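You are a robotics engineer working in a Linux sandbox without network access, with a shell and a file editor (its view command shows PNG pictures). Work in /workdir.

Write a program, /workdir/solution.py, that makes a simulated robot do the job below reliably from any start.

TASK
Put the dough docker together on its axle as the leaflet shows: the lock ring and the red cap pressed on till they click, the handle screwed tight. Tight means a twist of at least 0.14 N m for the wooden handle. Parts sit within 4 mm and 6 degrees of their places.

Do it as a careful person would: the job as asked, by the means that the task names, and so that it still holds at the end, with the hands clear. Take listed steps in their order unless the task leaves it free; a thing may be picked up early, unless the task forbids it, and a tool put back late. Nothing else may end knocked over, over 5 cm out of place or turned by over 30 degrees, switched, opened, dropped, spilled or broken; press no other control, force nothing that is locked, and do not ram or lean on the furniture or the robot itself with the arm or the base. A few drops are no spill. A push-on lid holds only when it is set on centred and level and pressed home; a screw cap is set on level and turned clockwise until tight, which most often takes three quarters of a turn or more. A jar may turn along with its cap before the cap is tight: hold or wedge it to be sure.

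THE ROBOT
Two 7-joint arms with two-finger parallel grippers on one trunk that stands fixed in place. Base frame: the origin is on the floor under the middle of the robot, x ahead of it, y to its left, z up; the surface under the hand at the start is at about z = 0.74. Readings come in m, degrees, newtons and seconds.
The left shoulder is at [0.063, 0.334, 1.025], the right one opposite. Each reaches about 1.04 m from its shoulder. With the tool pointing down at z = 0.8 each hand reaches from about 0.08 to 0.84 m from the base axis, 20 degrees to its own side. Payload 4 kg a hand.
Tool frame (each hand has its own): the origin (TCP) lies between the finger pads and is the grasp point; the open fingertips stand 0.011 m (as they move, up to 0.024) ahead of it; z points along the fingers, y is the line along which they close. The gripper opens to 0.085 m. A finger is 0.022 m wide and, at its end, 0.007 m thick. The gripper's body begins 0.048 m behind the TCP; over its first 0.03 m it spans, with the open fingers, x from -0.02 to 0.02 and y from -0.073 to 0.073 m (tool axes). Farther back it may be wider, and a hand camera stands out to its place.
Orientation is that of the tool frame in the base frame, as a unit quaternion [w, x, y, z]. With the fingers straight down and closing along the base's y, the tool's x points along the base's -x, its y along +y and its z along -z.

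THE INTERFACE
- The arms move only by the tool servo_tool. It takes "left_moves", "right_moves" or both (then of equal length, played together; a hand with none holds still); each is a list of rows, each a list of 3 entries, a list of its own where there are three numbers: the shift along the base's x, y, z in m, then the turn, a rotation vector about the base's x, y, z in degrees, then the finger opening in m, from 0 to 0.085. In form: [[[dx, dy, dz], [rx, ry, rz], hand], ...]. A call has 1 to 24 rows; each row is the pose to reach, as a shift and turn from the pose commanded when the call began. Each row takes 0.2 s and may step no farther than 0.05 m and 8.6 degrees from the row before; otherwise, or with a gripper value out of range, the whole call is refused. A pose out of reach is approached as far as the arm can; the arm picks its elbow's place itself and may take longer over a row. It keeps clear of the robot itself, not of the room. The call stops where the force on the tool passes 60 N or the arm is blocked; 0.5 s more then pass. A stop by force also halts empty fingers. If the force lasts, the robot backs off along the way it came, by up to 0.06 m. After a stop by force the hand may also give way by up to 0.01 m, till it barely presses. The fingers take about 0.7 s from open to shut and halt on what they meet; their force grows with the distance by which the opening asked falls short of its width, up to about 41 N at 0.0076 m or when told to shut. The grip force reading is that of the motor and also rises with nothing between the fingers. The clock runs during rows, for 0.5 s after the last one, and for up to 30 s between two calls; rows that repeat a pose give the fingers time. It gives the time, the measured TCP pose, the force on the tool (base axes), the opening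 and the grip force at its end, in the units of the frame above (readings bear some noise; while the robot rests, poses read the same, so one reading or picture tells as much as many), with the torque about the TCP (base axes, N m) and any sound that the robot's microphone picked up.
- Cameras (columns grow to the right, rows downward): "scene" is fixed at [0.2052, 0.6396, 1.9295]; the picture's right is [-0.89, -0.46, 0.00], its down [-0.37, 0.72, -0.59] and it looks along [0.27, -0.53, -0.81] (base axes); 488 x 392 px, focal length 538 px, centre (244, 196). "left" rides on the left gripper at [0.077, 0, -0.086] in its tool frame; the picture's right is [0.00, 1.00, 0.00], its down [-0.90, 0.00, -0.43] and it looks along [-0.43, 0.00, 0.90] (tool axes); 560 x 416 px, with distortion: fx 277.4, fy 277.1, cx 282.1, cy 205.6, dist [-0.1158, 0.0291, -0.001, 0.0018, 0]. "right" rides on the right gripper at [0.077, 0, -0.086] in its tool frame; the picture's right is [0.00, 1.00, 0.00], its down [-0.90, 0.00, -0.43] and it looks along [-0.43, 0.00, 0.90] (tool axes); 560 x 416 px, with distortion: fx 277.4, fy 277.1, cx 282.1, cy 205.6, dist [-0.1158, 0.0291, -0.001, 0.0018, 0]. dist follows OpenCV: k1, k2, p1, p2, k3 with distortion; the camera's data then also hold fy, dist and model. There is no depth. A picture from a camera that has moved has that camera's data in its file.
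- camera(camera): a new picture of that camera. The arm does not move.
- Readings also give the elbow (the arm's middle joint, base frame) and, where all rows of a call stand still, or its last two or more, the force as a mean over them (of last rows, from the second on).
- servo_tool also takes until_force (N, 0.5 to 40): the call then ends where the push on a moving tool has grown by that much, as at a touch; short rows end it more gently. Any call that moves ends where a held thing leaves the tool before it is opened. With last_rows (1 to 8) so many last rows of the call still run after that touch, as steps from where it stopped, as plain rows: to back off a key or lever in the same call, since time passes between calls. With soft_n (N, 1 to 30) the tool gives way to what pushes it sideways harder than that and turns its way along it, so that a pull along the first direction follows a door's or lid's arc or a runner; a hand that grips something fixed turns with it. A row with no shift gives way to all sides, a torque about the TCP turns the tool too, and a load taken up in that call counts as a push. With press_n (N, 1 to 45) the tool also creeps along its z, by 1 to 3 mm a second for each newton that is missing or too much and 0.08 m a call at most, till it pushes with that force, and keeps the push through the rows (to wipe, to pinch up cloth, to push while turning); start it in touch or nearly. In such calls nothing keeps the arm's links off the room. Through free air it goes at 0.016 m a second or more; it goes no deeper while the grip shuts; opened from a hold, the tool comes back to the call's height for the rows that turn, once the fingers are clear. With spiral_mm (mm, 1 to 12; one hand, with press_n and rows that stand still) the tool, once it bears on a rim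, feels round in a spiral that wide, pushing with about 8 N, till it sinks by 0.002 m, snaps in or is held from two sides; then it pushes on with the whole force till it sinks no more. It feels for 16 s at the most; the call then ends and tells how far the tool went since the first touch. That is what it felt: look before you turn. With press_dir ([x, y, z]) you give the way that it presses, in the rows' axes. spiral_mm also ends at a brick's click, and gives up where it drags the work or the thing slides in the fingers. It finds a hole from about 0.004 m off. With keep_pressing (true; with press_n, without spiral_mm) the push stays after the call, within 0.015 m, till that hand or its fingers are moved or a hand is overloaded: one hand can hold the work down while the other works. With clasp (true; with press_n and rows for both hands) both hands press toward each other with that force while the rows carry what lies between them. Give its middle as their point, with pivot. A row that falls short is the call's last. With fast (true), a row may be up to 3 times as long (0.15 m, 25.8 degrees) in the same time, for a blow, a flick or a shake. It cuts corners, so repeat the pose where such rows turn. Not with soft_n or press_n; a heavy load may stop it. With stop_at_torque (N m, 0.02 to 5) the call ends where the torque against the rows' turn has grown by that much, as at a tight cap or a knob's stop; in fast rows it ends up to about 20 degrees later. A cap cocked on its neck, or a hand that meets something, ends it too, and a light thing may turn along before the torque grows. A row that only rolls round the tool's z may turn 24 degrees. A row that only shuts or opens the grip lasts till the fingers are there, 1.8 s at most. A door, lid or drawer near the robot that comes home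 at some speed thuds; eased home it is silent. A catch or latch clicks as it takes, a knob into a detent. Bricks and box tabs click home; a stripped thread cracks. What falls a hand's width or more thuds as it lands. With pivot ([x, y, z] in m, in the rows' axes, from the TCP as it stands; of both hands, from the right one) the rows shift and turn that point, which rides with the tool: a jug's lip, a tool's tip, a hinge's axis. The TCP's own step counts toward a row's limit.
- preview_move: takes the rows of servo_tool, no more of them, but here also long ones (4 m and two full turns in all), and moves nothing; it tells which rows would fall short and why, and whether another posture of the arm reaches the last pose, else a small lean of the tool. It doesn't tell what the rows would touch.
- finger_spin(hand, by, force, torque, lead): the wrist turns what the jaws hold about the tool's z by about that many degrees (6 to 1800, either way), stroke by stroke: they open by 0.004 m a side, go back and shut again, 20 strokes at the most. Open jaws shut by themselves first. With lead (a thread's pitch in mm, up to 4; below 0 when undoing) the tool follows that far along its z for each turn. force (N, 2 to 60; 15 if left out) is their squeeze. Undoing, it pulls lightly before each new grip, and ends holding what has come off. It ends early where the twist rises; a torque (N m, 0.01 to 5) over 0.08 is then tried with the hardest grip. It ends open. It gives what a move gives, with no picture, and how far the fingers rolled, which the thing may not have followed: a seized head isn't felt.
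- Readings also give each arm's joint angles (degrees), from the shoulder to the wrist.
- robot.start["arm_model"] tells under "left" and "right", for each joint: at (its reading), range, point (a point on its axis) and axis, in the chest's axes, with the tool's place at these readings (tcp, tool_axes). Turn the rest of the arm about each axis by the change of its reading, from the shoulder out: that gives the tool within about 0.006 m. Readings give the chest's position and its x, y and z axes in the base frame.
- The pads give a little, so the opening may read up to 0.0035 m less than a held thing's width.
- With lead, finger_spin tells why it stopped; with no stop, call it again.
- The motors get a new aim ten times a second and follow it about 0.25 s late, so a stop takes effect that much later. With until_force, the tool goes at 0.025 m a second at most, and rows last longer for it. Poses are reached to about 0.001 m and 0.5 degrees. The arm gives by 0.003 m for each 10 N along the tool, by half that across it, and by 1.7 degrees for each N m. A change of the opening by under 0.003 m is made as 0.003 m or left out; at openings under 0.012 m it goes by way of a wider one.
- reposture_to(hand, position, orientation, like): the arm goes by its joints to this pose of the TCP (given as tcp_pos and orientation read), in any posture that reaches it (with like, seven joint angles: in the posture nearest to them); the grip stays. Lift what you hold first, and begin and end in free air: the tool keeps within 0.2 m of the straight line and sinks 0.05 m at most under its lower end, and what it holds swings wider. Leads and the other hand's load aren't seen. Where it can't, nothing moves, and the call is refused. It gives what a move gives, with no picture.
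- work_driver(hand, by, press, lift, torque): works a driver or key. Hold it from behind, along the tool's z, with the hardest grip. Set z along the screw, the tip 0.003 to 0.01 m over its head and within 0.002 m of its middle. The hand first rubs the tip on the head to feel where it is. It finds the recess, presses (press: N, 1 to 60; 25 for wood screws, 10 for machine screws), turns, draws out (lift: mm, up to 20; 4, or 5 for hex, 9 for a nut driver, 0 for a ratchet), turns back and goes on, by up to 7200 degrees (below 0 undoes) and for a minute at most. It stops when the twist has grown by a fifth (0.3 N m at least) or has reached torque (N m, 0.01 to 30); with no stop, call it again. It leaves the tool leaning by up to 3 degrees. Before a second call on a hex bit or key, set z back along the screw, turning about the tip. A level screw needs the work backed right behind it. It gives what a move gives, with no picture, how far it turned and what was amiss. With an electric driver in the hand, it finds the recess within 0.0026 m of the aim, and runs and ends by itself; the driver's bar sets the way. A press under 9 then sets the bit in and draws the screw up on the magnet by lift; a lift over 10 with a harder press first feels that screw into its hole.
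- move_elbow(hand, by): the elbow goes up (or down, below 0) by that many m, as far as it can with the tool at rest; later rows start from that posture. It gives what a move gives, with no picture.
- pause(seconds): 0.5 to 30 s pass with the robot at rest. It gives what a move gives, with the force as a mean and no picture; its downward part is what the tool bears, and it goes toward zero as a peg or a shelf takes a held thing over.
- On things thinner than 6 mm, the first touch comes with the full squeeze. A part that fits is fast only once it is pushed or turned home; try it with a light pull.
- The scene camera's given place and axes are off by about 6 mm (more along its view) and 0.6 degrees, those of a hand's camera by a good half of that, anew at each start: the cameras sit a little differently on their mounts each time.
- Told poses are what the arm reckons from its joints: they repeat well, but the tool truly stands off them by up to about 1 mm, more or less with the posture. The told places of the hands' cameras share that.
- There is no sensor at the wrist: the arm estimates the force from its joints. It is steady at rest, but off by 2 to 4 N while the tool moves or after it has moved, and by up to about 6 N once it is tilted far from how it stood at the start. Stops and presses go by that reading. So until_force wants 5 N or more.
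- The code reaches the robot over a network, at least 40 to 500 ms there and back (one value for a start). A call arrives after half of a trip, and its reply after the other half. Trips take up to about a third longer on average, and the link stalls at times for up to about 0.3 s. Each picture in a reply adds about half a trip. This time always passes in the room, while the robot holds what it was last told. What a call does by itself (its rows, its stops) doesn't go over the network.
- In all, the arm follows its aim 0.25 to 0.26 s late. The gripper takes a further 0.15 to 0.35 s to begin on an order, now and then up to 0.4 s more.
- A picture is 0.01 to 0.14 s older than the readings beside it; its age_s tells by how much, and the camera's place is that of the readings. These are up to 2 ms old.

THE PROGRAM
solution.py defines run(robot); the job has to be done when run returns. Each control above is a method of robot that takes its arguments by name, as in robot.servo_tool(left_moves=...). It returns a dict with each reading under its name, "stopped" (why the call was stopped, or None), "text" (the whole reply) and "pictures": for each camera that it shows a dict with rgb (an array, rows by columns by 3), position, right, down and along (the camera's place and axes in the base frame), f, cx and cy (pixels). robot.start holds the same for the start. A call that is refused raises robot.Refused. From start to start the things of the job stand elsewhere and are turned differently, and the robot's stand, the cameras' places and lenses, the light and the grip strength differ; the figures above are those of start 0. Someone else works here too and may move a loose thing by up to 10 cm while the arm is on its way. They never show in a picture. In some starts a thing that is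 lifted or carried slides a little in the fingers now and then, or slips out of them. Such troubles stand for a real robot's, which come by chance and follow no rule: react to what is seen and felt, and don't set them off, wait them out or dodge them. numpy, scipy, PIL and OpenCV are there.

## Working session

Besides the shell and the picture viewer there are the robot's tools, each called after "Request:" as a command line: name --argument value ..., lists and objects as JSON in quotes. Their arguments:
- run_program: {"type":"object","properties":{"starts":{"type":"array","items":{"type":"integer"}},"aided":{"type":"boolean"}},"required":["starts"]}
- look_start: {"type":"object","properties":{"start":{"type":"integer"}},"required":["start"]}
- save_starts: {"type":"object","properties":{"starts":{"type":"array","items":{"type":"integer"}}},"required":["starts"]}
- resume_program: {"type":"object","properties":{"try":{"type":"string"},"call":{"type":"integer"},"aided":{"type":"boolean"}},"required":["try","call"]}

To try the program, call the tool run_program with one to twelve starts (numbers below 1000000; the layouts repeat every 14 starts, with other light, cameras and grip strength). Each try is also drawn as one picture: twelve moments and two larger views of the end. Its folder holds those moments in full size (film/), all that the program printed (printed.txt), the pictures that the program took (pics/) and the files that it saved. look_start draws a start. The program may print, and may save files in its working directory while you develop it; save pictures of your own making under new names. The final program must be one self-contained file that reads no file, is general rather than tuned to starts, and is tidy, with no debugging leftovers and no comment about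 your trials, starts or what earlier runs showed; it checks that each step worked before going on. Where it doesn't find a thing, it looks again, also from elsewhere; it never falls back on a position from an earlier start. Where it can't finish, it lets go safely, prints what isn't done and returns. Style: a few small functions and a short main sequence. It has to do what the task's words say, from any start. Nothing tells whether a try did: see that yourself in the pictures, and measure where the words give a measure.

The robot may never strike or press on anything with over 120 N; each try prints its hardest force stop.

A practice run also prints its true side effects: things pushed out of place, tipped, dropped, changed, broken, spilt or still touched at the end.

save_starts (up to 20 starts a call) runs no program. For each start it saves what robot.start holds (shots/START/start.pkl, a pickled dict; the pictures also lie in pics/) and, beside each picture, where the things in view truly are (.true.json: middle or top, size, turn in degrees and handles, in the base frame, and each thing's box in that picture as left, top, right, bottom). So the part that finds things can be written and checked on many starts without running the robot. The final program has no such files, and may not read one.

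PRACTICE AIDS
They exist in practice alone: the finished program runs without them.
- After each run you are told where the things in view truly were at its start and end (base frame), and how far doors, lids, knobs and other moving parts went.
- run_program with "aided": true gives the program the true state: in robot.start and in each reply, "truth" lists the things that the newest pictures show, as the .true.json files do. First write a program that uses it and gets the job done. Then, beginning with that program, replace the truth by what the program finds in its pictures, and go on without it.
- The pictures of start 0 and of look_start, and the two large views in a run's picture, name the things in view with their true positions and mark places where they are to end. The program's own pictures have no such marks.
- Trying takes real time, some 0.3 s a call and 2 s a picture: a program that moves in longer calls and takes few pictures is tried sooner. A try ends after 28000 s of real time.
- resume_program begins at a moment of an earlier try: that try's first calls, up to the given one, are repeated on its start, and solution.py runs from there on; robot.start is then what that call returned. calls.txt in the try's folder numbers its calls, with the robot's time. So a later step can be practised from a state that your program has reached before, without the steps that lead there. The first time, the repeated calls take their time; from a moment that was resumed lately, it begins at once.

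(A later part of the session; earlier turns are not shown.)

```bash
cd /workdir && cat src/h_mount.py
```

```text
# ---------------------------------------------------------------- mounting

SQUARE_HOLED = ('wheel', 'spacer', 'lock ring')
ON_AXLE = (0.0003, 0.0003, 0.003, 0.02, 0.02, 10)
LOWEST_Z = 0.895  # any lower, and the axle would meet the palm of a hand that holds a ring
# Where a part is offered, try by try: ahead of and beside the measured place (mm).
OFFERS = ((0, 0), (-1, 0), (1, 0), (-0.5, 0.9), (-0.5, -0.9), (0.5, 0.9), (0.5, -0.9), (-2, 0), (2, 0))
HARDEST_PRESS = 52  # N
TIGHT = 0.35  # N m; the 0.14 that is asked, and room for the reading's error


def entry(kind):
    """The height at which a part begins to go on."""
    return STUD_Z if kind == 'cap' else POST_Z if kind in SQUARE_HOLED else TIP_Z


def over_axle(place, grasp):
    """The tool pose that holds a part over the axle, with its square in line."""
    at = poised(grasp.kind, place.axle)
    tool = holding_upright(grasp.arm, grasp.in_hand, at, 0)
    if grasp.kind not in (*SQUARE_HOLED, 'core'):
        return tool
    below = place.board if grasp.kind == 'core' else place.axle
    askew = wrap(bearing(below[:, 0]) - bearing((tool @ grasp.in_hand)[:, 0]), 90)
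    return holding_upright(grasp.arm, grasp.in_hand, at, askew)


def see_held(view, grasp, pose, play):
    """The held part's pose as the picture shows it; its height may differ from the given one by about `play`."""
    view.unmask()  # the fingers hide nothing of what lies between them
    if grasp.kind in SQUARE_HOLED:
        return settle([view], grasp.kind, pose, (0.003, 0.003, play, 0.02, 0.02, 10), 0.003).pose
    for _ in range(2):
        pose = fit([view], grasp.shape, pose, (0.003, 0.003, play, 0.02, 0.02, 0.02))
    return pose


def sag(view, grasp):
    """How much lower the held part seems than where it was gripped."""
    return (grasp.pose - see_held(view, grasp, grasp.pose, play=0.003))[2, 3]


def see_target(place, view, kind, seat):
    """The pose of what a part goes onto: the handle, the top of the core, or the axle's tip."""
    shape = SHAPES['handle' if kind == 'cap' else 'tip']
    if kind in SQUARE_HOLED:
        bare = (POST_Z - seat) / MM  # the foot of a long bare length is hidden
        shape = Shape('dark', (square(16), None, -bare if bare < 25 else -10, 0))
        view.hide(column(place.axle, circle(0.007), POST_Z, TIP_Z))
    expected = frame(place.axle[:3, :3], (*place.axle[:2, 3], entry(kind) - shape.points[:, 2].max()))
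    guesses = [nudged(expected, (x, y, 0), yaw * UP) for x, y in itertools.product((0, -0.003, 0.003), repeat=2)
               for yaw in ((0,) if shape is SHAPES['tip'] else range(0, 90, 15))]
    guesses.sort(key=lambda pose: -support([view], shape, pose, 0.002))
    pose = max((fit([view], shape, guess, LEVEL) for guess in [expected] + guesses[:4]),
               key=lambda pose: support([view], shape, pose))
    log('sight', pose[:2, 3].round(4), ((pose - expected)[:2, 3] * 1000).round(1), round(wrap(turn_between(expected, pose)[2], 90), 1), round(support([view], shape, pose), 2))  #D
    if support([view], shape, pose) < 0.4:
        raise Setback('the top of the axle is not to be seen')
    return pose


def sight(place, grasp, seat):
    """Holds a part just short of the axle, and measures it and what it goes onto in one picture."""
    arm, tool = grasp.arm, over_axle(place, grasp)
    place.go(arm, nudged(tool, -(grasp.shape.radius + 0.024) * heading(attitude(tool)[0])))
    view = arm.look()
    slid = sag(view, grasp) - grasp.seems_lower if grasp.kind in FASTENINGS else 0
    held = see_held(view, grasp, nudged(grasp.pose, -slid * UP) if slid > 0.002 else grasp.pose, play=1e-5)
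    log('held', grasp.kind, f'ref {grasp.seems_lower * 1000:.1f} slid {slid * 1000:.1f}', (turn(-attitude(tool)[0] * UP) @ (held - grasp.pose)[:3, 3] * 1000).round(1), round(wrap(turn_between(grasp.pose, held)[2], 90), 1), round(support([view], grasp.shape, held), 2), off_truth(grasp.kind, held))  #D
    grasp.in_hand = np.linalg.inv(arm.pose) @ held
    view.mask_hand()
    view.hide(carry(held, grasp.shape.points))
    keep(view, 'sight', [(grasp.kind, held)], axle=place.axle, seat=seat)  #D
    place.axle = see_target(place, view, grasp.kind, seat)


def thread(place, grasp, seat):
    """Lowers a held part till it is past the point where it could catch; False if the fingers lost it."""
    arm, top, enough = grasp.arm, entry(grasp.kind), 0.003 if grasp.kind in FASTENINGS else 0.006
    if grasp.kind in FASTENINGS:  # these go on by so little that a slide in the fingers has to be known
        grasp.seems_lower = sag(arm.look(), grasp)
        keep(View(DEV['last']['pictures'][arm.name], arm), 'grip', [(grasp.kind, grasp.pose)])  #D
    for offer in OFFERS:
        sight(place, grasp, seat)
        above = over_axle(place, grasp)
        above = nudged(above, turn(attitude(above)[0] * UP) @ (*offer, 0) * MM)
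        if arm.move(above) and arm.lower(grasp.bottom - top - 0.005):
            arm.lower(0.009 + enough, step=0.002)
        say(arm, f'  offer {offer} depth {(top - grasp.bottom) * 1000:.1f} off {((grasp.pose - place.axle)[:2, 3] * 1000).round(1)}')  #D
        if grasp.lost or grasp.bottom < top - enough:
            return not grasp.lost
        if grasp.kind == 'handle':  # should its thread have caught, it would lift the axle
            arm.follow(around(place, nudged(arm.aim, 0.002 * UP), 20))
        arm.rise(above[2, 3] - arm.aim[2, 3])
    raise Setback(f'the {grasp.kind} would not go on')


def around(place, tool, degrees):
    """Poses that lead a tool round the axle; clockwise it also bears down a little, as a thread wants."""
    axis, shares = place.axle[:3, 3], np.linspace(0, degrees, 2 + int(abs(degrees) / 6))[1:]
    return [upright(axis + 0.008 * by / 360 * UP, by) @ frame(at=-axis) @ tool for by in shares]


def let_go(place, grasp, seat):
    """Lowers a threaded part as far as the hand can, and lets it slide to its seat."""
    arm = grasp.arm
    if not grasp.lost:
        arm.lower(max(0, grasp.bottom - (seat if grasp.kind == 'core' else max(seat, LOWEST_Z))))
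        say(arm, f'  low {grasp.bottom:.4f}')  #D
        if grasp.kind == 'handle':  # its thread is started, so that it stands
            arm.follow(around(place, nudged(arm.aim, -0.003 * UP), -45), stop_at_torque=TIGHT)
            say(arm, f'  started {grasp.bottom:.4f}')  #D
    arm.held = None
    arm.grip(grasp.width + 0.014)


def find_on_axle(place, arm, kind, seat):
    """The part as it is seen on the axle, at its seat or hanging above it; None if it isn't seen."""
    outward, top, shape = bearing(place.axle[:3, 3] - arm.shoulder), entry(kind), SHAPES[kind]
    at, views = np.r_[place.axle[:2, 3], max(TIP_Z, seat + shape.height) + 0.025], []
    for azimuth in outward + np.array([0, 35, -35]):
        place.go(arm, frame(tool_axes(azimuth, 35), at - 0.085 * heading(azimuth)))
        views.append(arm.look())
        if kind in SQUARE_HOLED:
            views[-1].hide(column(place.axle, square(0.017), seat + shape.height, TIP_Z))
        found = [settle(views, kind, upright((*at[:2], z + shape.height / 2)), ON_AXLE, 0.003)
                 for z in np.arange(seat, top + 0.006, 0.01)]
        thing = max(found, key=lambda thing: thing.quality * (thing.bottom > seat - 0.006)
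                    + 0.1 * (abs(thing.bottom - seat) < 0.008))
        log('inspect', kind, round((thing.bottom - seat) * 1000, 1), round(thing.quality, 2), ((thing.pose - place.axle)[:2, 3] * 1000).round(1), 'others', [(round((t.bottom - seat) * 1000), round(float(t.quality), 2)) for t in found if abs(t.bottom - thing.bottom) > 0.004 and t.quality > 0.3], off_truth(kind, thing.pose))  #D
        keep(views[-1], 'after', [(kind, thing.pose)])  #D
        if thing.quality > 0.45 and thing.bottom > seat - 0.006 and apart(thing.pose, place.axle) < 0.01:
            return thing
    return None


def mount(place, kind, seat):
    """Fetches a part, puts it on the axle, and looks whether it has come down to its seat."""
    grasp = fetch(place, kind)
    for arm in place.arms:
        arm.clicked = False
    threaded = thread(place, grasp, seat)
    let_go(place, grasp, seat)
    seated = Thing(kind, upright((*place.axle[:2, 3], seat + grasp.shape.height / 2), bearing(grasp.pose[:, 0])))
    place.stack.append(seated)
    seen = insist(place, find_on_axle, grasp.arm, kind, seat)
    place.stack.pop()
    if seen is None:
        insist(place, Workplace.look_everywhere)
        if not (threaded and place.lacks(kind)):
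            raise Setback(f'the {kind} fell beside the axle')
    elif seen.bottom > seat + 0.009:
        seen.examined = True
        place.loose.append(seen)
        raise Setback(f'the {kind} hangs above its seat')
    place.stack.append(seated)
    if kind in TALL:
        place.axle = seated.pose


def press(place, kind):
    """Presses the topmost part down with the fingertips, till it clicks."""
    if any(arm.clicked for arm in place.arms):
        return
    top = np.r_[place.axle[:2, 3], place.stack[-1].top]
    arm, (opening, spot) = place.nearest_arm(top), (0.025, -0.010) if kind == 'lock ring' else (0.0, -0.002)
    tilted = [tool_axes(bearing(top - arm.shoulder), tilt) for tilt in range(8, 30, 3)]
    tools = [frame(axes, top - axes @ (spot, 0, fingertip(opening)) + 0.03 * UP) for axes in tilted]
    above, arm.opening = next(filter(arm.reaches, tools), tools[-1]), opening
    place.go(arm, above)
    arm.lower(0.03)
    say(arm, f'  touch {(arm.pose[2, 3] - above[2, 3] + 0.03) * 1000:.1f}')  #D
    for _ in range(20):
        if not arm.clicked and arm.force[2] < HARDEST_PRESS and arm.pose[2, 3] > above[2, 3] - 0.036:
            arm.rise(-0.004)
            say(arm, f'  press {(arm.pose[2, 3] - above[2, 3] + 0.03) * 1000:.1f}')  #D
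    arm.move(above)
    if not arm.clicked:
        raise Setback(f'the {kind} did not click')


def screw(place, kind):
    """Turns the handle clockwise, a quarter turn a stroke, till it is tight."""
    arm, handle = place.nearest_arm(place.axle[:3, 3]), place.stack[-1]
    seen = find_on_axle(place, arm, kind, handle.bottom) or handle
    place.axle, outward = seen.pose, bearing(place.axle[:3, 3] - arm.shoulder)
    axes = tool_axes(outward + 45, BEST_TILT)
    start = frame(axes, carry(seen.pose, 0.01 * UP) - axes @ (0, 0, fingertip(WIDTHS[kind]) - 0.01))
    stroke = [start] + around(place, start, -90)
    arm.opening = 0.046
    place.go(arm, around(place, start, wrap(bearing(seen.pose[:, 0]) - outward, 90) - 45)[-1])
    for _ in range(45):
        if turn_between(arm.aim, stroke[-1])[2] > -10:
            arm.follow(stroke[::-1])
        arm.grip(WIDTHS[kind] - 0.003)  # a light grip slips before the thread could strip
        width = arm.gap
        if not arm.follow([pose for pose in stroke if turn_between(arm.aim, pose)[2] < -1], stop_at_torque=0.3):
            arm.follow(around(place, arm.aim, -4))
        loaded, prised = arm.moment[2], arm.gap > width + 0.0005
        arm.grip(0.046)
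        log('twist', round(loaded - arm.moment[2], 2), width, prised, round(arm.twist, 1))  #D
        if prised and loaded - arm.moment[2] > TIGHT:
            handle.pose = place.axle = upright(handle.pose[:3, 3], attitude(arm.pose)[0])
            return
    raise Setback('the handle does not get tight')
```

```bash
cd /workdir && cat src/g_job.py
```

```text
# ---------------------------------------------------------------- the workplace

# Where the left hand looks over the table from (x, y, z, azimuth, tilt); the right one mirrors it.
LOOKOUTS = ((0.58, 0.32, 1.08, 0, 20), (0.60, 0.16, 1.04, -65, 25), (0.58, 0.05, 1.08, 0, 20),
            (0.56, 0.10, 1.06, 55, 25), (0.47, 0.10, 1.01, -10, 30))
SHIFTS = ((0, 0, 0), (0.02, 0.06, -0.02), (0.02, -0.06, 0.0))


class Workplace:
    """The two arms, and what is known of the board, the loose parts and the parts on the axle."""

    def __init__(self, robot):
        self.robot, self.arms = robot, [Arm(robot, 'left'), Arm(robot, 'right')]
        self.board, self.bench, self.axle = None, None, upright(TIP_Z * UP)
        self.loose, self.stack, self.doubt = [], [], None

    def relief(self, without=None, finished=False):
        """All that stands on the table; with `finished`, as if the docker were complete."""
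        if self.board is None:
            return Relief()
        relief = Relief(self.bench.heights.copy())
        relief.add(laid_out(self.board, circle(0.022)), TIP_Z)
        for thing in self.loose + self.stack:
            if thing is not without:
                relief.add(thing.points)
        if finished:
            relief.add(laid_out(self.board, circle(0.060)), POST_Z)
            relief.add(laid_out(self.board, circle(0.036)), STUD_Z)
        return relief

    def wanted(self, kind):
        return NEEDED[kind] - sum(thing.kind == kind for thing in self.stack)

    def nearest_arm(self, at):
        return min(self.arms, key=lambda arm: np.linalg.norm(at - arm.shoulder))

    def travel(self, arm, goal):
        path = route(arm, goal, self.relief(), arm.opening)
        if path is None:
            raise Setback('no clear way for the hand')
        if not arm.follow(path):
            say(arm, 'travel')  #D
            if arm.reply['stopped']:
                raise Setback(arm.reply['stopped'])
            arm.follow(path[:np.argmin([arm.distance_to(pose) for pose in path])][:-5:-1])
            raise Setback('the arm fell short')
        if arm.distance_to(goal) > 0.0018:  # in free air, this means that the robot's own aim is another
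            say(arm, 'RESYNC')  #D
            arm.aim = arm.pose
            arm.move(goal)

    def park(self, arm):
        if arm.distance_to(arm.home) > 0.01:
            self.travel(arm, arm.home)
        if arm.twist > 0.3:
            say(arm, 'drifted')  #D
            arm.unfold()

    def make_way(self, arm):
        self.park(self.arms[arm is self.arms[0]])

    def go(self, arm, goal):
        """Moves a hand to a pose, after the other one has gone out of its way."""
        self.make_way(arm)
        if arm.twist > 1 and apart(arm.aim, goal) > 0.05:
            self.park(arm)
        self.travel(arm, goal)

    def masked(self, view):
        """A picture for finding loose parts: what the block and the axle cover is left out."""
        view.hide(column(self.board, square(0.064), BOARD_Z, BLOCK_Z))
        view.hide(column(self.board, circle(0.008), BLOCK_Z, TIP_Z))
        for thing in self.stack:
            view.hide(thing.points)
        return view

    def look_from(self, arm, tools):
        """Pictures from those of the poses that are in reach and clear."""
        relief, hand = self.relief().grown(0.02), np.vstack(hand_points(WIDEST))
        views = []
        for tool in tools:
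            tool = arm.climb(tool, tool[2, 3] + max(0, 0.025 - relief.headroom(carry(tool, hand))))[-1]
            if arm.reaches(tool) and relief.headroom(carry(tool, hand)) > 0.02:
                self.go(arm, tool)
                views.append(arm.look())
        return views

    def survey(self, shift):
        return [view for arm in self.arms for view in self.look_from(arm, [
            frame(tool_axes(azimuth * arm.side, tilt), np.add((x, y * arm.side, z), shift))
            for x, y, z, azimuth, tilt in LOOKOUTS])]

    def note_board(self, views):
        """Takes the board's place from the pictures, unless it is as it was known."""
        board = find_board(views, self.stack)
        log('board', board is not None and (board[:2, 3].round(4), bearing(board[:, 0])))  #D
        if board is not None and (self.board is None or np.abs(laid_out(board - self.board, BOARD)).max() > 0.008):
            self.board, self.bench = board, bench_relief(board)
            for pose in [self.axle] + [thing.pose for thing in self.stack]:
                pose[:2, 3] = board[:2, 3]

    def note_parts(self, views, kinds, around=None):
        """Takes the parts that the pictures show, and keeps those known before unless they show them gone."""
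        views = [self.masked(view) for view in views]
        things = search(views, self.board, [kind for kind in kinds if self.wanted(kind)], around)
        log('found', [(t.kind, t.pose[:3, 3].round(3).tolist(), round(lean(t.pose)), round(t.quality, 2)) for t in things])  #D
        for old in self.loose:
            near = views_of(views, old.pose[:3, 3])
            if len(near) < 2 or max(support([view], old.shape, old.pose, 0.003) for view in near) > 0.35:
                things.append(old)
            else: log('gone', old.kind, old.pose[:3, 3].round(3), [round(support([view], old.shape, old.pose, 0.003), 2) for view in near])  #D
        things = clearest(things)
        self.loose = [thing for kind in NEEDED for thing in [t for t in things if t.kind == kind][:self.wanted(kind)]]

    def known(self, kind):
        """The loose parts of a kind, the nearest to the axle first."""
        return sorted((thing for thing in self.loose if thing.kind == kind), key=lambda t: apart(t.pose, self.board))

    def lacks(self, kind):
        return len(self.known(kind)) < self.wanted(kind)

    def look_everywhere(self, shift=(0, 0, 0)):
        views = self.survey(shift)
        self.note_board(views)
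        self.note_parts(views, NEEDED)

    def look_around(self, at, kinds):
        """Looks at a place from three sides and notes the parts of these kinds around it."""
        arm, tools = self.nearest_arm(at), []
        for swivel, back in ((-35, 0.06), (0, -0.01), (35, 0.06)):
            azimuth = bearing(at - arm.shoulder) + swivel
            ways = [arm.drawn_in(frame(tool_axes(azimuth, tilt), (*at[:2], 0.88) - (back + tilt / 500) * heading(azimuth)))
                    for tilt in (25, 10, -5, -20)]
            tools.append(next(filter(arm.reaches, ways), ways[0]))
        self.note_parts(self.look_from(arm, tools), kinds, around=at)
        for thing in self.loose:
            thing.examined |= apart(thing.pose, frame(at=at)) < 0.04

    def begin(self):
        """Brings the arms into posture, and finds the cameras' errors, the board and the parts."""
        for arm in self.arms:
            arm.move(frame(arm.aim[:3, :3], arm.home[:3, 3] + (-0.1, 0, 0.04)))
            arm.unfold()
        views = []
        for shift in SHIFTS:
            views += self.survey(shift)
            calibrate(views)
            self.note_board(views)
            if self.board is not None:
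                return self.note_parts(views, NEEDED)
        raise GiveUp('the axle is not to be seen')

    def lose(self, thing):
        """Forgets a part, and keeps its place in mind for a new look."""
        self.loose = [other for other in self.loose if other is not thing]
        self.doubt = thing.pose[:3, 3]

    def parts(self, kind):
        """The loose parts of a kind, after a near look at doubtful ones and a new search if there are none."""
        for shift in SHIFTS:
            if not self.known(kind):
                self.look_everywhere(shift)
            for thing in self.known(kind):
                if not (thing.examined or thing.level and thing.quality > 0.6):
                    self.lose(thing)
                    self.look_around(thing.pose[:3, 3], [kind])
            if self.known(kind):
                return self.known(kind)
        raise GiveUp(f'no {kind} is to be seen')


# ---------------------------------------------------------------- fetching

def allows(place, arm, opening, *tools):
    """Whether there is a clear way to each of these poses, and the arm's joints allow the visit."""
    poses, relief = [arm.aim], place.relief()
    for tool in tools:
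        if route(arm, nudged(tool, 0.03 * UP), relief, opening) is None:
            return False
        above = arm.climb(tool, tool[2, 3] + 0.06)[-1]
        poses += arm.swing(poses[-1], above)[::-6][::-1] + [tool, above]
    place.make_way(arm)
    return arm.can_follow(poses[1:25])


def plan_direct(place, thing, finished=False):
    """A grasp from which the part can go straight onto the axle; a leaning one has to be laid flat first."""
    if not thing.level:
        return None
    options = grasps(place.arms, thing, place.relief(thing, finished), lambda grasp: fit_to_mount(grasp, place.board))
    return next((g for g in itertools.islice(options, 12) if allows(place, g.arm, g.opening, g.tool)), None)


def plan_relay(place, thing):
    """A grasp from which the part can be put down at a free place, upright if that can be done."""
    relief = place.relief(thing)
    places, grown = free_places(place.board, relief, thing.pose[:3, 3]), relief.grown(0.008)
    for suits in (fit_to_stand, lambda grasp: not fit_to_stand(grasp)):
        pairs = ((grasp, tool) for grasp in itertools.islice(grasps(place.arms, thing, relief, suits), 200)
                 for tool in itertools.islice(put_downs(grasp, places, grown), 2))
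        for grasp, tool in itertools.islice(pairs, 12):
            if allows(place, grasp.arm, grasp.opening, grasp.tool, tool):
                return grasp
    return None


def confirm(place, thing, arm, tool):
    """Looks at a part from just above a tool pose, and corrects its place."""
    place.go(arm, arm.climb(tool, tool[2, 3] + 0.07)[-1])
    view, poses = place.masked(arm.look()), [thing.pose]
    if thing.kind == 'handle' and lean(thing.pose) > 45:
        poses.append(thing.pose @ frame(at=-0.007 * UP) @ OVERTURNED)
    fits = [fit([view], thing.shape, pose, LEVEL, 0.004) for pose in poses]
    pose = max(fits, key=lambda pose: support([view], thing.shape, pose))
    log('confirm', thing.kind, ((pose - thing.pose)[:3, 3] * 1000).round(1), turn_between(thing.pose, pose).round(1), np.round([support([view], thing.shape, p) for p in fits], 2))  #D
    keep(view, 'hover', [(thing.kind, pose)])  #D
    thing.pose, least = pose, 0.35 if thing.examined or thing.kind in TALL else 0.6
    if support([view], thing.shape, pose) < least or is_overturned_cap([view], thing):
        place.lose(thing)
        raise Setback(f'the {thing.kind} does not lie as it seemed to')


def pick(place, thing, grasp, plan):
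    """Takes a part up: after a near look from above the grasp, the grasp is planned anew."""
    grasp.arm.opening = grasp.opening
    confirm(place, thing, grasp.arm, grasp.tool)
    grasp = plan(place, thing)
    if grasp is None:
        raise Setback(f'no room for the fingers at the {thing.kind}')
    arm, above = grasp.arm, 0.05 if thing.kind in TALL else 0.03
    arm.opening = grasp.opening
    place.go(arm, nudged(grasp.tool, above * UP))
    place.lose(thing)
    if not arm.lower(above):
        say(arm, f'touched {(arm.pose[2, 3] - grasp.tool[2, 3]) * 1000:.1f}')  #D
        if arm.pose[2, 3] > grasp.tool[2, 3] + 0.002:
            raise Setback(f'the fingers met something over the {thing.kind}')
        arm.move(nudged(arm.pose, 0.001 * UP))
    grasp.in_hand = np.linalg.inv(arm.pose) @ thing.pose
    grasp.in_hand[1, 3] = 0
    arm.grip(grasp.width - 0.012)
    say(arm, 'picked ' + thing.kind)  #D
    if abs(arm.gap - grasp.width) > 0.0045:
        raise Setback(f'the fingers missed the {thing.kind}')
    arm.held, place.doubt = grasp, None
    return grasp


def put_down(place, grasp):
    """Sets the held part down at a free place, and looks how it has come to rest."""
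    arm, relief = grasp.arm, place.relief()
    tools = put_downs(grasp, free_places(place.board, relief, grasp.pose[:3, 3]), relief.grown(0.008))
    tool = next((tool for tool in itertools.islice(tools, 12) if allows(place, arm, arm.opening, tool)), grasp.tool)
    place.go(arm, nudged(tool, 0.018 * UP))
    arm.lower(0.012)
    arm.lower(arm.aim[2, 3] - tool[2, 3] + 0.001, step=0.002)
    say(arm, f'put down {(arm.pose[2, 3] - tool[2, 3]) * 1000:.1f}')  #D
    placed, arm.held = Thing(grasp.kind, grasp.pose), None
    arm.grip(grasp.width + 0.02)
    place.loose.append(placed)
    arm.follow(arm.climb(arm.aim, arm.aim[2, 3] + 0.05))
    place.look_around(placed.pose[:3, 3], [grasp.kind])


def push_aside(place, thing):
    """Slides a part that can't be gripped to where it has more room; False if there is no way to."""
    options = itertools.islice(pushes(place.arms, thing, place.board, place.relief(thing)), 12)
    arm, start, end = next((push for push in options if allows(place, push[0], 0, *push[1:])), (None,) * 3)
    if arm is None:
        return False
    arm.opening = 0
    place.go(arm, nudged(start, 0.04 * UP))
    place.lose(thing)
    if arm.lower(0.04):
        arm.move(end, step=0.005, until_force=2 * TOUCH)
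    say(arm, 'pushed')  #D
    arm.follow([nudged(arm.aim, 0.1 * (start - end)[:3, 3])] + arm.climb(arm.aim, arm.aim[2, 3] + 0.05)[1:])
    arm.opening = WIDEST
    place.look_around(thing.pose[:3, 3], [thing.kind])
    return True


def ease(place, thing):
    """Makes a part easier to take: moves it, or else one of its neighbours."""
    for near in sorted(place.loose, key=lambda other: apart(other.pose, thing.pose)):
        if apart(near.pose, thing.pose) < 0.1:
            grasp = plan_relay(place, near)
            if grasp:
                return put_down(place, pick(place, near, grasp, plan_relay))
            if push_aside(place, near):
                return None
    place.lose(thing)
    raise Setback(f'the {thing.kind} can be neither gripped nor pushed')


def fetch(place, kind):
    """Takes up a part of a kind, in a grasp from which it can go onto the axle."""
    for _ in range(5):
        things = place.parts(kind)
        for thing in things:
            grasp = plan_direct(place, thing)
            if grasp:
                return pick(place, thing, grasp, plan_direct)
        ease(place, things[0])
    raise Setback(f'found no way to take the {kind}')


def clear_the_axle(place):
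    """Moves the parts that the growing stack would put out of the hands' reach."""
    for _ in range(8):
        near = sorted((thing for thing in place.loose if apart(thing.pose, place.board) < 0.13),
                      key=lambda thing: apart(thing.pose, place.board))
        thing = next((thing for thing in near if not plan_direct(place, thing, finished=True)), None)
        if thing is None:
            return
        log('clearing', thing.kind, thing.pose[:3, 3])  #D
        ease(place, thing)


def draw_back(place):
    """Puts down what the hands hold, and takes them clear of the work."""
    for arm in place.arms:
        if arm.held and arm.held.lost:
            place.doubt, arm.held = arm.held.pose[:3, 3], None
        if not arm.held:
            arm.grip(max(arm.opening, arm.gap + 0.01))
        if arm.aim[2, 3] < arm.home[2, 3] - 0.01:
            arm.follow(arm.climb(arm.aim, arm.aim[2, 3] + 0.05))
        if arm.held:
            put_down(place, arm.held)
    for arm in place.arms:
        place.park(arm)


def recover(place, thorough):
    """After a setback: draws the hands back and looks again; if thorough, also pushes a part that was missed."""
    draw_back(place)
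    if place.doubt is not None:
        place.look_around(place.doubt, NEEDED)
        missed = [thing for thing in place.loose if apart(thing.pose, frame(at=place.doubt)) < 0.01]
        if thorough and missed and missed[0].quality > 0.6:
            push_aside(place, missed[0])
        place.doubt = None
    if place.board is not None and (thorough or any(map(place.lacks, NEEDED))):
        place.look_everywhere()
```

```bash
cd /workdir && cat src/f_plan.py
```

```text
# ---------------------------------------------------------------- planning

# Where a part's middle may lie on the pads: along the tool's x, and behind the fingertips.
PAD_SPOTS = ((0, 0.010), (-0.002, 0.005), (0, 0.0025), (-0.007, 0.002), (-0.007, 0.001), (-0.009, 0.001),
             (0.004, 0.002), (0.007, 0.003))
BEST_TILT = 22
PUSH = 0.05


class Grasp:
    """A way to hold a part: by which arm, from which tool pose, and how the part then sits in the hand."""

    def __init__(self, arm, thing, tool, width, spare):
        self.arm, self.tool, self.width, self.opening = arm, tool, width, min(width + spare, WIDEST)
        self.kind, self.shape, self.in_hand = thing.kind, thing.shape, np.linalg.inv(tool) @ thing.pose
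        self.seems_lower = 0.0  # by how much the camera misjudges the held part's height

    @property
    def pose(self):
        return self.arm.pose @ self.in_hand

    @property
    def bottom(self):
        return self.pose[2, 3] - self.shape.height / 2

    @property
    def lost(self):
        return self.arm.gap < self.width - 0.006

    @property
    def tilt(self):
        """The tool's tilt with which the part is upright; None where it is pinched by its ends."""
        x, y, z = self.in_hand[:3, 2]
        return np.degrees(np.arctan2(x, -z)) if abs(y) < 0.3 else None


def route(arm, goal, relief, opening):
    """A low, clear way to a tool pose: up, across and down, in short steps where it is narrow."""
    start, hand = arm.aim, np.vstack(hand_points(round(opening, 3)))
    if arm.held:
        hand = np.vstack([*hand_points(arm.held.width), carry(arm.held.in_hand, arm.held.shape.points[::5])])
    lowest = max(min(start[2, 3], goal[2, 3]), 0.88 if apart(start, goal) > 0.05 else 0)
    for margin in (0.018, 0.006):
        grown = relief.grown(margin)
        free = [end[2, 3] + margin + 0.004 - grown.headroom(carry(end, hand)) for end in (start, goal)]
        for height in np.arange(lowest, 1.25, 0.03):
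            up, down = arm.climb(start, max(height, free[0])), arm.climb(goal, max(height, free[1]))
            across = [up[-1]] + arm.swing(up[-1], down[-1])
            slanted = [pose for leg in (up, down) for pose in leg if apart(pose, leg[0]) > 1e-6]
            checked = [up[-1]] + through(across, margin) + slanted
            if all(grown.headroom(carry(pose, hand)) > margin for pose in checked) and all(map(arm.reaches, across)):
                return through(up + across + down[::-1], 2.5 * margin)
    return None


def pinches(thing):
    """Ways to pinch a thing: the hand's azimuth, the width, and the point between the pads."""
    kind, pose = thing.kind, thing.pose
    if abs(wrap(lean(pose), 180)) < 12:
        step = 90 if kind in TALL else 15 if kind == 'wheel' else 10
        point = pose[:3, 3] + UP * {'core': 0.030, 'handle': 0.012, 'cap': -0.002}.get(kind, 0)
        return [(bearing(pose[:3, 0]) + turned, WIDTHS[kind], point) for turned in range(0, 360, step)]
    points = [carry(pose, along * UP) for along in ((0.012, -0.008, 0.024, -0.028) if kind in TALL else (0,))]
    ways = [(bearing(pose[:3, 2]) + turned, WIDTHS[kind], point) for turned in (0, 180) for point in points]
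    if abs(lean(pose) - 90) < 15 and thing.shape.height < WIDEST:
        ways += [(bearing(pose[:3, 2]) + turned, thing.shape.height, pose[:3, 3]) for turned in (90, 270)]
    return ways


def pad_spots(thing, axes, bite):
    """Where a thing's middle may lie on the pads; a leaning rim has to reach into them by `bite`."""
    if thing.level:
        return PAD_SPOTS
    rim = np.linspace(-0.5, 0.5, 9)[:, None] * thing.shape.height * (thing.pose[:3, 2] @ axes)
    return [(x, depth) for depth in np.array([10, 5, 3.5, 2, 1, 0, -1]) * MM for x in np.array([0, -4, 4, -7, 7]) * MM
            if np.minimum(depth - rim[:, 2], 0.011 - np.abs(x + rim[:, 0])).max() > bite]


def reachable_pinches(arms, thing, bite):
    """The arm, the tool pose and the width of each pinch that is in reach, the plain ones first."""
    options, best_tilt = [], 55 if upside_down(thing.pose) else BEST_TILT
    for (azimuth, width, point), tilt in itertools.product(pinches(thing), range(-38, 63, 5)):
        axes = tool_axes(azimuth, tilt)
        for arm, (rank, (x, depth)) in itertools.product(arms, enumerate(pad_spots(thing, axes, bite))):
            tool = frame(axes, point - axes @ (x, 0, fingertip(width) - depth))
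            if arm.reaches(tool) and abs(arm.swivel(tool)) < 150:
                cost = abs(arm.swivel(tool)) / 40 + abs(tilt - best_tilt) / 12 + 0.4 * rank \
                    + np.linalg.norm(point - arm.shoulder) / 0.2 + (width != WIDTHS[thing.kind])
                options.append((cost, arm, tool, width))
    return [option[1:] for option in sorted(options, key=lambda option: option[0])]


def grasps(arms, thing, relief, suits):
    """The suitable grasps of a thing that are clear of all else: the deep and roomy ones first."""
    with_it = Relief(relief.heights.copy())
    with_it.add(thing.points)
    for bite in (0,) if thing.level else (0.006, 0.004, 0.002):
        options = reachable_pinches(arms, thing, bite)
        for spare, finger_margin, body_margin in ((0.016, 0.004, 0.014), (0.009, 0.002, 0.004)):
            around_fingers, around_body = relief.grown(finger_margin), with_it.grown(body_margin)
            for arm, tool, width in options:
                grasp = Grasp(arm, thing, tool, width, spare)
                fingers, body = hand_points(width, grasp.opening)
                if suits(grasp) and around_fingers.headroom(carry(tool, fingers)) > 0.001 \
                        and around_body.headroom(carry(tool, body)) > 0.004:
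                    yield grasp


def holding_upright(arm, in_hand, at, swivel):
    """The tool pose that holds a part upright at a place, turned by `swivel` from straight out."""
    tool = upright(at) @ np.linalg.inv(in_hand)
    return upright(at, bearing(at - arm.shoulder) + swivel - attitude(tool)[0]) @ np.linalg.inv(in_hand)


def poised(kind, axle):
    """Where a part's middle is held before it goes on, with room for a slide in the fingers."""
    return np.r_[axle[:2, 3], (STUD_Z if kind == 'cap' else TIP_Z) + 0.013 + 0.58 * SHAPES[kind].height]


def fit_to_mount(grasp, board):
    """Whether the part can go from this grasp straight onto the axle."""
    if grasp.tilt is None or not 11 < grasp.tilt < 38 or (grasp.kind in TALL and lean(grasp.tool @ grasp.in_hand) > 12):
        return False
    at = poised(grasp.kind, board) + 0.006 * UP
    swivels = (0,) if grasp.kind in ('collar', 'cap') else (-50, 50)
    return all(grasp.arm.reaches(holding_upright(grasp.arm, grasp.in_hand, at, swivel)) for swivel in swivels)


def fit_to_stand(grasp):
    """Whether the hand stays above the board when it stands the part upright."""
    return grasp.tilt is not None and abs(grasp.tilt) < 64


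def free_places(board, relief, near):
    """Places on the board with room around them, the roomiest and nearest first."""
    places = laid_out(board, [(x, y) for x in np.arange(-0.145, 0.01, 0.025) for y in np.arange(-0.35, 0.36, 0.025)])
    room = cv2.distanceTransform((relief.heights < BOARD_Z + 0.002).astype(np.uint8), cv2.DIST_L2, 3) * MM
    room = room[tuple(np.rint((places[:, :2] - CORNER) / MM).astype(int).T)]
    from_axle = np.linalg.norm(places - board[:3, 3], axis=1)
    cost = np.linalg.norm(places - near, axis=1) - 20 * np.minimum(room, 0.065) - 10 * np.minimum(from_axle, 0.16)
    return [places[i] for i in np.argsort(cost) if room[i] > 0.04][:12:2]


def put_downs(grasp, places, relief):
    """Tool poses that set a part down at free places: upright if they can, else with its top toward the shoulder."""
    arm, (fingers, body) = grasp.arm, hand_points(grasp.width, grasp.width + 0.02)
    taken = grasp.tool @ grasp.in_hand
    if upside_down(taken):  # it is turned over in two goes, by way of its side
        taken = nudged(taken, rotation=-90 * grasp.tool[:3, 1])
    for at in places:
        if fit_to_stand(grasp):
            tools = [holding_upright(arm, grasp.in_hand, at, swivel) for swivel in (0, 45, -45, 90, -90, 135, -135)]
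        else:
            turns = bearing(arm.shoulder - at) - bearing(taken[:3, 2]) + np.array([0, 45, -45, 90, -90])
            tools = [frame(turn(by * UP) @ taken[:3, :3], at) @ np.linalg.inv(grasp.in_hand) for by in turns]
        for tool in tools:
            tool = nudged(tool, (BOARD_Z - carry(tool @ grasp.in_hand, grasp.shape.points)[:, 2].min()) * UP)
            if arm.reaches(tool) and abs(arm.swivel(tool)) < 150:
                lift = max(0, 0.001 - relief.headroom(carry(tool, fingers)), 0.01 - relief.headroom(carry(tool, body)))
                if lift < (1e-4 if grasp.kind in TALL else 0.009):
                    yield nudged(tool, lift * UP)


def pushes(arms, thing, board, relief):
    """Start and end of a push with shut fingers that slides a thing to where it has more room."""
    fingers, body = hand_points(0.0)
    with_it = Relief(relief.heights.copy())
    with_it.add(thing.points)
    around_start, around_fingers, around_body = with_it.grown(0.004), relief.grown(0.002), relief.grown(0.006)
    ways = [heading(bearing(board[:, 0]) + turned) for turned in range(0, 360, 15)]
    floor, options = max(thing.bottom, 0 if thing.level else BOARD_Z), []
    for way in ways:
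        goal = thing.pose[:3, 3] + PUSH * way
        if all(relief.headroom(thing.points + share * PUSH * way) > -0.002 for share in (0.3, 0.6, 1)):
            gain = min(np.linalg.norm(goal - board[:3, 3]), 0.14) + min(abs(beyond(board, BOARD, goal[:2]).max()), 0.05)
            for turned, tilt, spin in itertools.product((0, 15, -15, 90, -90, 180), (15, 30, 42), (0, 90, -90)):
                axes = tool_axes(bearing(way) + turned, tilt) @ turn(spin * UP)
                options.append(((abs(tilt - 30) + abs(turned) + abs(spin) / 4) / 600 - gain, way, axes))
    for _, way, axes in sorted(options, key=lambda option: option[0]):
        tips = fingers @ axes.T
        low = tips[tips[:, 2] < tips[:, 2].min() + 0.008]
        behind = (low @ way).max() - (thing.points @ way).min()
        middle = thing.pose[:3, 3] - low.mean(0)
        touch = np.r_[(middle - (middle @ way + behind) * way)[:2], floor + 0.002 - tips[:, 2].min()]
        start, end = frame(axes, touch - 0.012 * way), frame(axes, touch + PUSH * way)
        if around_start.headroom(carry(start, fingers)) > 0.001 and all(
                around_fingers.headroom(carry(tool, fingers)) > 0.001 and around_body.headroom(carry(tool, body)) > 0.005
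                for tool in [start] + between(start, end, 0.01)):
            for arm in sorted(arms, key=lambda arm: np.linalg.norm(touch - arm.shoulder)):
                if arm.reaches(start) and arm.reaches(end) and abs(arm.swivel(start)) < 150:
                    yield arm, start, end
```

```bash
cd /workdir && cat src/e_arm.py src/i_main.py; cat lg.sh; cat hooks.py
```

```text
# ---------------------------------------------------------------- the arms

WIDEST = 0.085
WRIST = 0.3095  # from the TCP back to the wrist
TOUCH = 6  # N


class Setback(Exception):
    """Something went otherwise than planned; a new look and a new try may mend it."""


class GiveUp(Exception):
    """The job can't be finished."""


class Arm:
    """One arm: its readings, the pose it was last told (aim), and its moves."""

    def __init__(self, robot, name):
        self.robot, self.name, self.side = robot, name, 1 if name == 'left' else -1
        self.shoulder = robot.start['chest position'] + np.array([0.06, 0.33 * self.side, 0])
        self.home = frame(tool_axes(19 * self.side, 4), (0.50, 0.48 * self.side, 1.08))
        self.mount_error, self.opening, self.held, self.clicked = np.eye(4), WIDEST, None, False
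        self.read(robot.start)
        self.aim = self.pose

    def read(self, reply):
        w, x, y, z = reply[self.name + '_orientation']
        self.pose = frame(Rotation.from_quat([x, y, z, w]).as_matrix(), reply[self.name + '_tcp_pos'])
        self.gap, self.force, self.moment = (reply[f'{self.name}_{what}'] for what in ('finger_gap', 'force', 'moment'))
        self.clicked |= any(sound in str(reply.get('heard')) for sound in ('snap', 'click'))
        self.reply = reply

    def rows(self, poses):
        return {self.name + '_moves': [[(pose[:3, 3] - self.aim[:3, 3]).tolist(),
                                        turn_between(self.aim, pose).tolist(), float(self.opening)] for pose in poses]}

    def follow(self, path, **options):
        """Runs along the poses; False if it stopped or fell short."""
        path = through([self.aim] + path, 0.046)
        for first in range(0, len(path), 20):
            poses = path[first:first + 20]
            self.read(self.robot.servo_tool(**self.rows(poses), **options))
            short = 'out of reach' in self.reply['text'] and self.distance_to(poses[-1]) > 0.002
            if "on the row's line" in self.reply['text']:
                self.aim = min(through([self.aim] + poses, 0.0003, 0.3), key=self.distance_to)
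            else:
                self.aim = self.pose if short or 'now the measured' in self.reply['text'] else poses[-1]
            if short or self.reply['stopped']:
                return False
        return True

    def distance_to(self, pose):
        return np.linalg.norm(self.pose[:3] - pose[:3], axis=0) @ (0.02, 0.02, 0.02, 1)

    def move(self, goal, step=0.04, **options):
        return self.follow(between(self.aim, goal, step), **options)

    def rise(self, height, **options):
        return self.move(nudged(self.aim, height * UP), **options)

    def lower(self, depth, step=0.005):
        """Goes down till it touches something; False if it did."""
        return self.rise(-depth, step=step, until_force=TOUCH) and self.pose[2, 3] < self.aim[2, 3] + 0.003

    def grip(self, opening):
        self.opening = float(np.clip(opening, 0, WIDEST))
        self.follow([self.aim])

    def look(self):
        return View(self.robot.camera(camera=self.name)['pictures'][self.name], self)

    def unfold(self):
        """Takes the elbow-up posture at its home, from which the whole table is in reach."""
        x, y, z, w = Rotation.from_matrix(self.home[:3, :3]).as_quat().tolist()
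        self.read(self.robot.reposture_to(hand=self.name, position=self.home[:3, 3].tolist(),
                                          orientation=[w, x, y, z], like=[-19, 20, 0, 80, 0, 76, 0]))
        self.aim = self.home

    @property
    def twist(self):
        """How far the elbow has swung aside or the wrist has flipped; from 1 on, joints may run out."""
        angles = np.abs(self.reply[self.name + '_joint angles'])
        return max(angles[2] / 60, angles[4] / 90)

    def swivel(self, tool):
        """How far a tool pose is turned from pointing away from the shoulder."""
        return wrap(attitude(tool)[0] - bearing(tool[:3, 3] - self.shoulder))

    def reaches(self, tool):
        wrist = tool[:3, 3] - WRIST * tool[:3, 2]
        return 0.27 < np.linalg.norm(wrist - self.shoulder) < 0.728 and wrist[0] > 0.16

    def drawn_in(self, tool):
        """The pose shifted toward the shoulder till it is in reach."""
        inward = unit((self.shoulder - tool[:3, 3]) * (1, 1, 0))
        return next(filter(self.reaches, (frame(tool[:3, :3], tool[:3, 3] + inward * by * MM) for by in range(0, 200, 3))), tool)

    def can_follow(self, poses):
        """Asks the robot itself whether its joints allow these poses, one after the other."""
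        try:
            return 'would fall short' not in self.robot.preview_move(**self.rows(poses))['text']
        except self.robot.Refused:
            return False

    def swing(self, start, end):
        """Poses from one tool pose to another that turn the way the wrist can."""
        ends = [(*tool[:3, 3], bearing(tool[:3, 3] - self.shoulder) + self.swivel(tool), *attitude(tool)[1:])
                for tool in (start, end)]
        change = np.subtract(ends[1], ends[0])
        count = 1 + int(max(np.linalg.norm(change[:3]) / 0.04, np.abs(change[3:]).sum() / 7.5))
        return [self.drawn_in(frame(tool_axes(*at[3:]), at[:3])) for at in np.linspace(*ends, count + 1)[1:-1]] + [end]

    def climb(self, tool, height):
        """Up from a tool pose to a height: straight while in reach, then drawn in toward the shoulder."""
        poses = [tool]
        while poses[-1][2, 3] < height - 1e-6:
            poses.append(self.drawn_in(nudged(poses[-1], min(0.02, height - poses[-1][2, 3]) * UP)))
        return poses


# ---------------------------------------------------------------- the job

FASTENINGS = {'lock ring': press, 'handle': screw, 'cap': press}


def insist(place, action, *arguments):
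    """Does one piece of the job, with a new try after each setback."""
    for attempt in range(10):
        try:
            if attempt:
                recover(place, thorough=attempt % 2 == 0)
            return action(place, *arguments)
        except (Setback, place.robot.Refused) as setback:
            log('SETBACK')  #D
            print(f'Setback: {setback}.')
    raise GiveUp('of too many setbacks')


def withdraw(place):
    for _ in range(3):
        with contextlib.suppress(Setback, place.robot.Refused):
            return draw_back(place)


def run(robot):
    robot = Counting(robot)  #D
    place, to_do = Workplace(robot), list(STEPS)
    try:
        insist(place, Workplace.begin)
        insist(place, clear_the_axle)
        for kind, seat in STEPS:
            checkpoint(place, f's{len(place.stack)}')  #D
            insist(place, mount, kind, seat)
            if kind in FASTENINGS:
                checkpoint(place, f'f{len(place.stack)}')  #D
                insist(place, FASTENINGS[kind], kind)
            to_do.pop(0)
        print('The docker is put together.')
    except GiveUp as reason:
        print(f'Not done, because {reason}. Still to be fitted: {", ".join(kind for kind, _ in to_do)}.')
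    withdraw(place)
    summary()  #D
#!/bin/bash
# lg.sh dir [from [to]] : short log
f=/workdir/runs/$1/log.txt; [ -f $f ] || f=/workdir/runs/$1/printed.txt
awk -v a=${2:-0} -v b=${3:-99999} '{ if (match($0,/^\[[0-9]+\]/)) n=substr($0,2,RLENGTH-2)+0; if (n>=a && n<=b && length($0)) print }' $f | grep -v "checkpoint\|  press \|twist .*False" | sed 's/np.float64//g; s/ M \[[^]]*\] Mz [-0-9.]*//; s/ t [0-9.]* z/ z/; s/  */ /g; s/\[ /[/g; s/; the commanded pose is now.*//' | cut -c1-${W:-190}
# ---- dev hooks
import pickle, time
np.set_printoptions(precision=4, suppress=True, linewidth=250)
DEV = dict(n=0, calls=0, last=None, truth={})
import builtins
def to_file(*a):
    with open('log.txt', 'a') as f: builtins.print(*a, file=f)
def print(*a): builtins.print(str(a[0])[:110]); to_file(*a)
def log(*a): to_file(f"[{DEV['calls']}]", *a)
def say(arm, t=''):
    r = arm.reply; n = arm.name
    extra = {k: v for k, v in r.items() if not k.startswith(('left', 'right', 'chest', 'stopped')) and k not in ('t', 'text', 'truth', 'pictures', 'arm_model')}
    log(t, n[0], 't', r['t'], 'z %.4f' % arm.pose[2, 3], 'err', ((arm.pose - arm.aim)[:3, 3] * 1000).round(1), 'att', np.round(attitude(arm.pose)), 'F', r[n + '_force'], 'M', r[n + '_moment'], 'Mz %.2f' % (arm.pose[:3, 2] @ r[n + '_moment']), 'gap', arm.gap, 'q', np.round(r[n + '_joint angles']).astype(int).tolist(), (r['stopped'] or '')[:70], extra or '')
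def keep(view, tag, items=(), **more):
    DEV['n'] += 1
    pickle.dump(dict(pic=view.lens, tool=view.tool, gap=view.gap, err=view.arm.mount_error, hand=view.arm.name, items=items, clear=np.packbits(view.clear), truth=(DEV['last'] or {}).get('truth'), **more), open(f"{DEV['calls']:04d}_{tag}.pkl", 'wb'))
class Counting:
    def __init__(s, robot): s.r = robot
    def __getattr__(s, k):
        f = getattr(s.r, k)
        if k in ('start', 'Refused'): return f
        def call(**kw):
            DEV['calls'] += 1; DEV['last'] = r = f(**kw)
            if 'fall short' in r.get('text', '') : log('preview:', r['text'][:160].replace('\n', ' '))
            if k == 'servo_tool':
                odd = [l for l in r['text'].split('\n') if not l.startswith(('t:', 'left_', 'right_', 'chest', 'stopped', 'heard')) and 'joints allow' not in l and l.strip()]
                if odd: log('TEXT', str(odd)[:260])
            return r
        return call
def truth(*names):
    for t in (DEV['last'] or {}).get('truth', []):
        if t['name'] in names or (not names and t['centre'][2] > 0.82): log('   truth', t['name'], t['centre'], t['yaw'], t['tilt'], t['foot_top_z'])
def checkpoint(place, name, **more):
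    st = dict(board=place.board, axle=place.axle, loose=[(t.kind, t.pose, t.quality) for t in place.loose], stack=[(t.kind, t.pose, t.quality) for t in place.stack], arms=[(a.aim, a.opening, a.held and dict(a.held.__dict__, arm=None, shape=None), a.mount_error) for a in place.arms], calls=DEV['calls'], name=name, **more)
    pickle.dump(st, open(f'cp_{name}.pkl', 'wb')); log('checkpoint', name)
def restore(place, st):
    place.board, place.axle = st['board'], st['axle']; place.bench = bench_relief(place.board); DEV['calls'] = st['calls']
    place.loose, place.stack = [[Thing(*t) for t in st[k]] for k in ('loose', 'stack')]
    for a, v in zip(place.arms, st['arms']):
        a.aim, a.opening, held, a.mount_error = v
        if held: a.held = Grasp.__new__(Grasp); a.held.__dict__.update(held, arm=a, shape=SHAPES[held['kind']])
    return st
TNAMES={'collar':'brass collar','core':'square core','wheel':'spiked wheel','spacer':'spacer ring','lock ring':'lock ring','handle':'wooden handle','cap':'handle cap'}
def off_truth(kind, pose):
    ts = [t for t in (DEV['last'] or {}).get('truth', []) if t['name'] == TNAMES[kind]]
    if not ts: return ''
    t = min(ts, key=lambda t: np.linalg.norm(pose[:3, 3] - t['centre']))
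    return f"| est-true {((pose[:3, 3] - t['centre']) * 1000).round(1)} tilt {t['tilt']} z {t['foot_top_z']}"
T0 = time.time()
def summary(): print(f"real {time.time() - T0:.0f} s")
```

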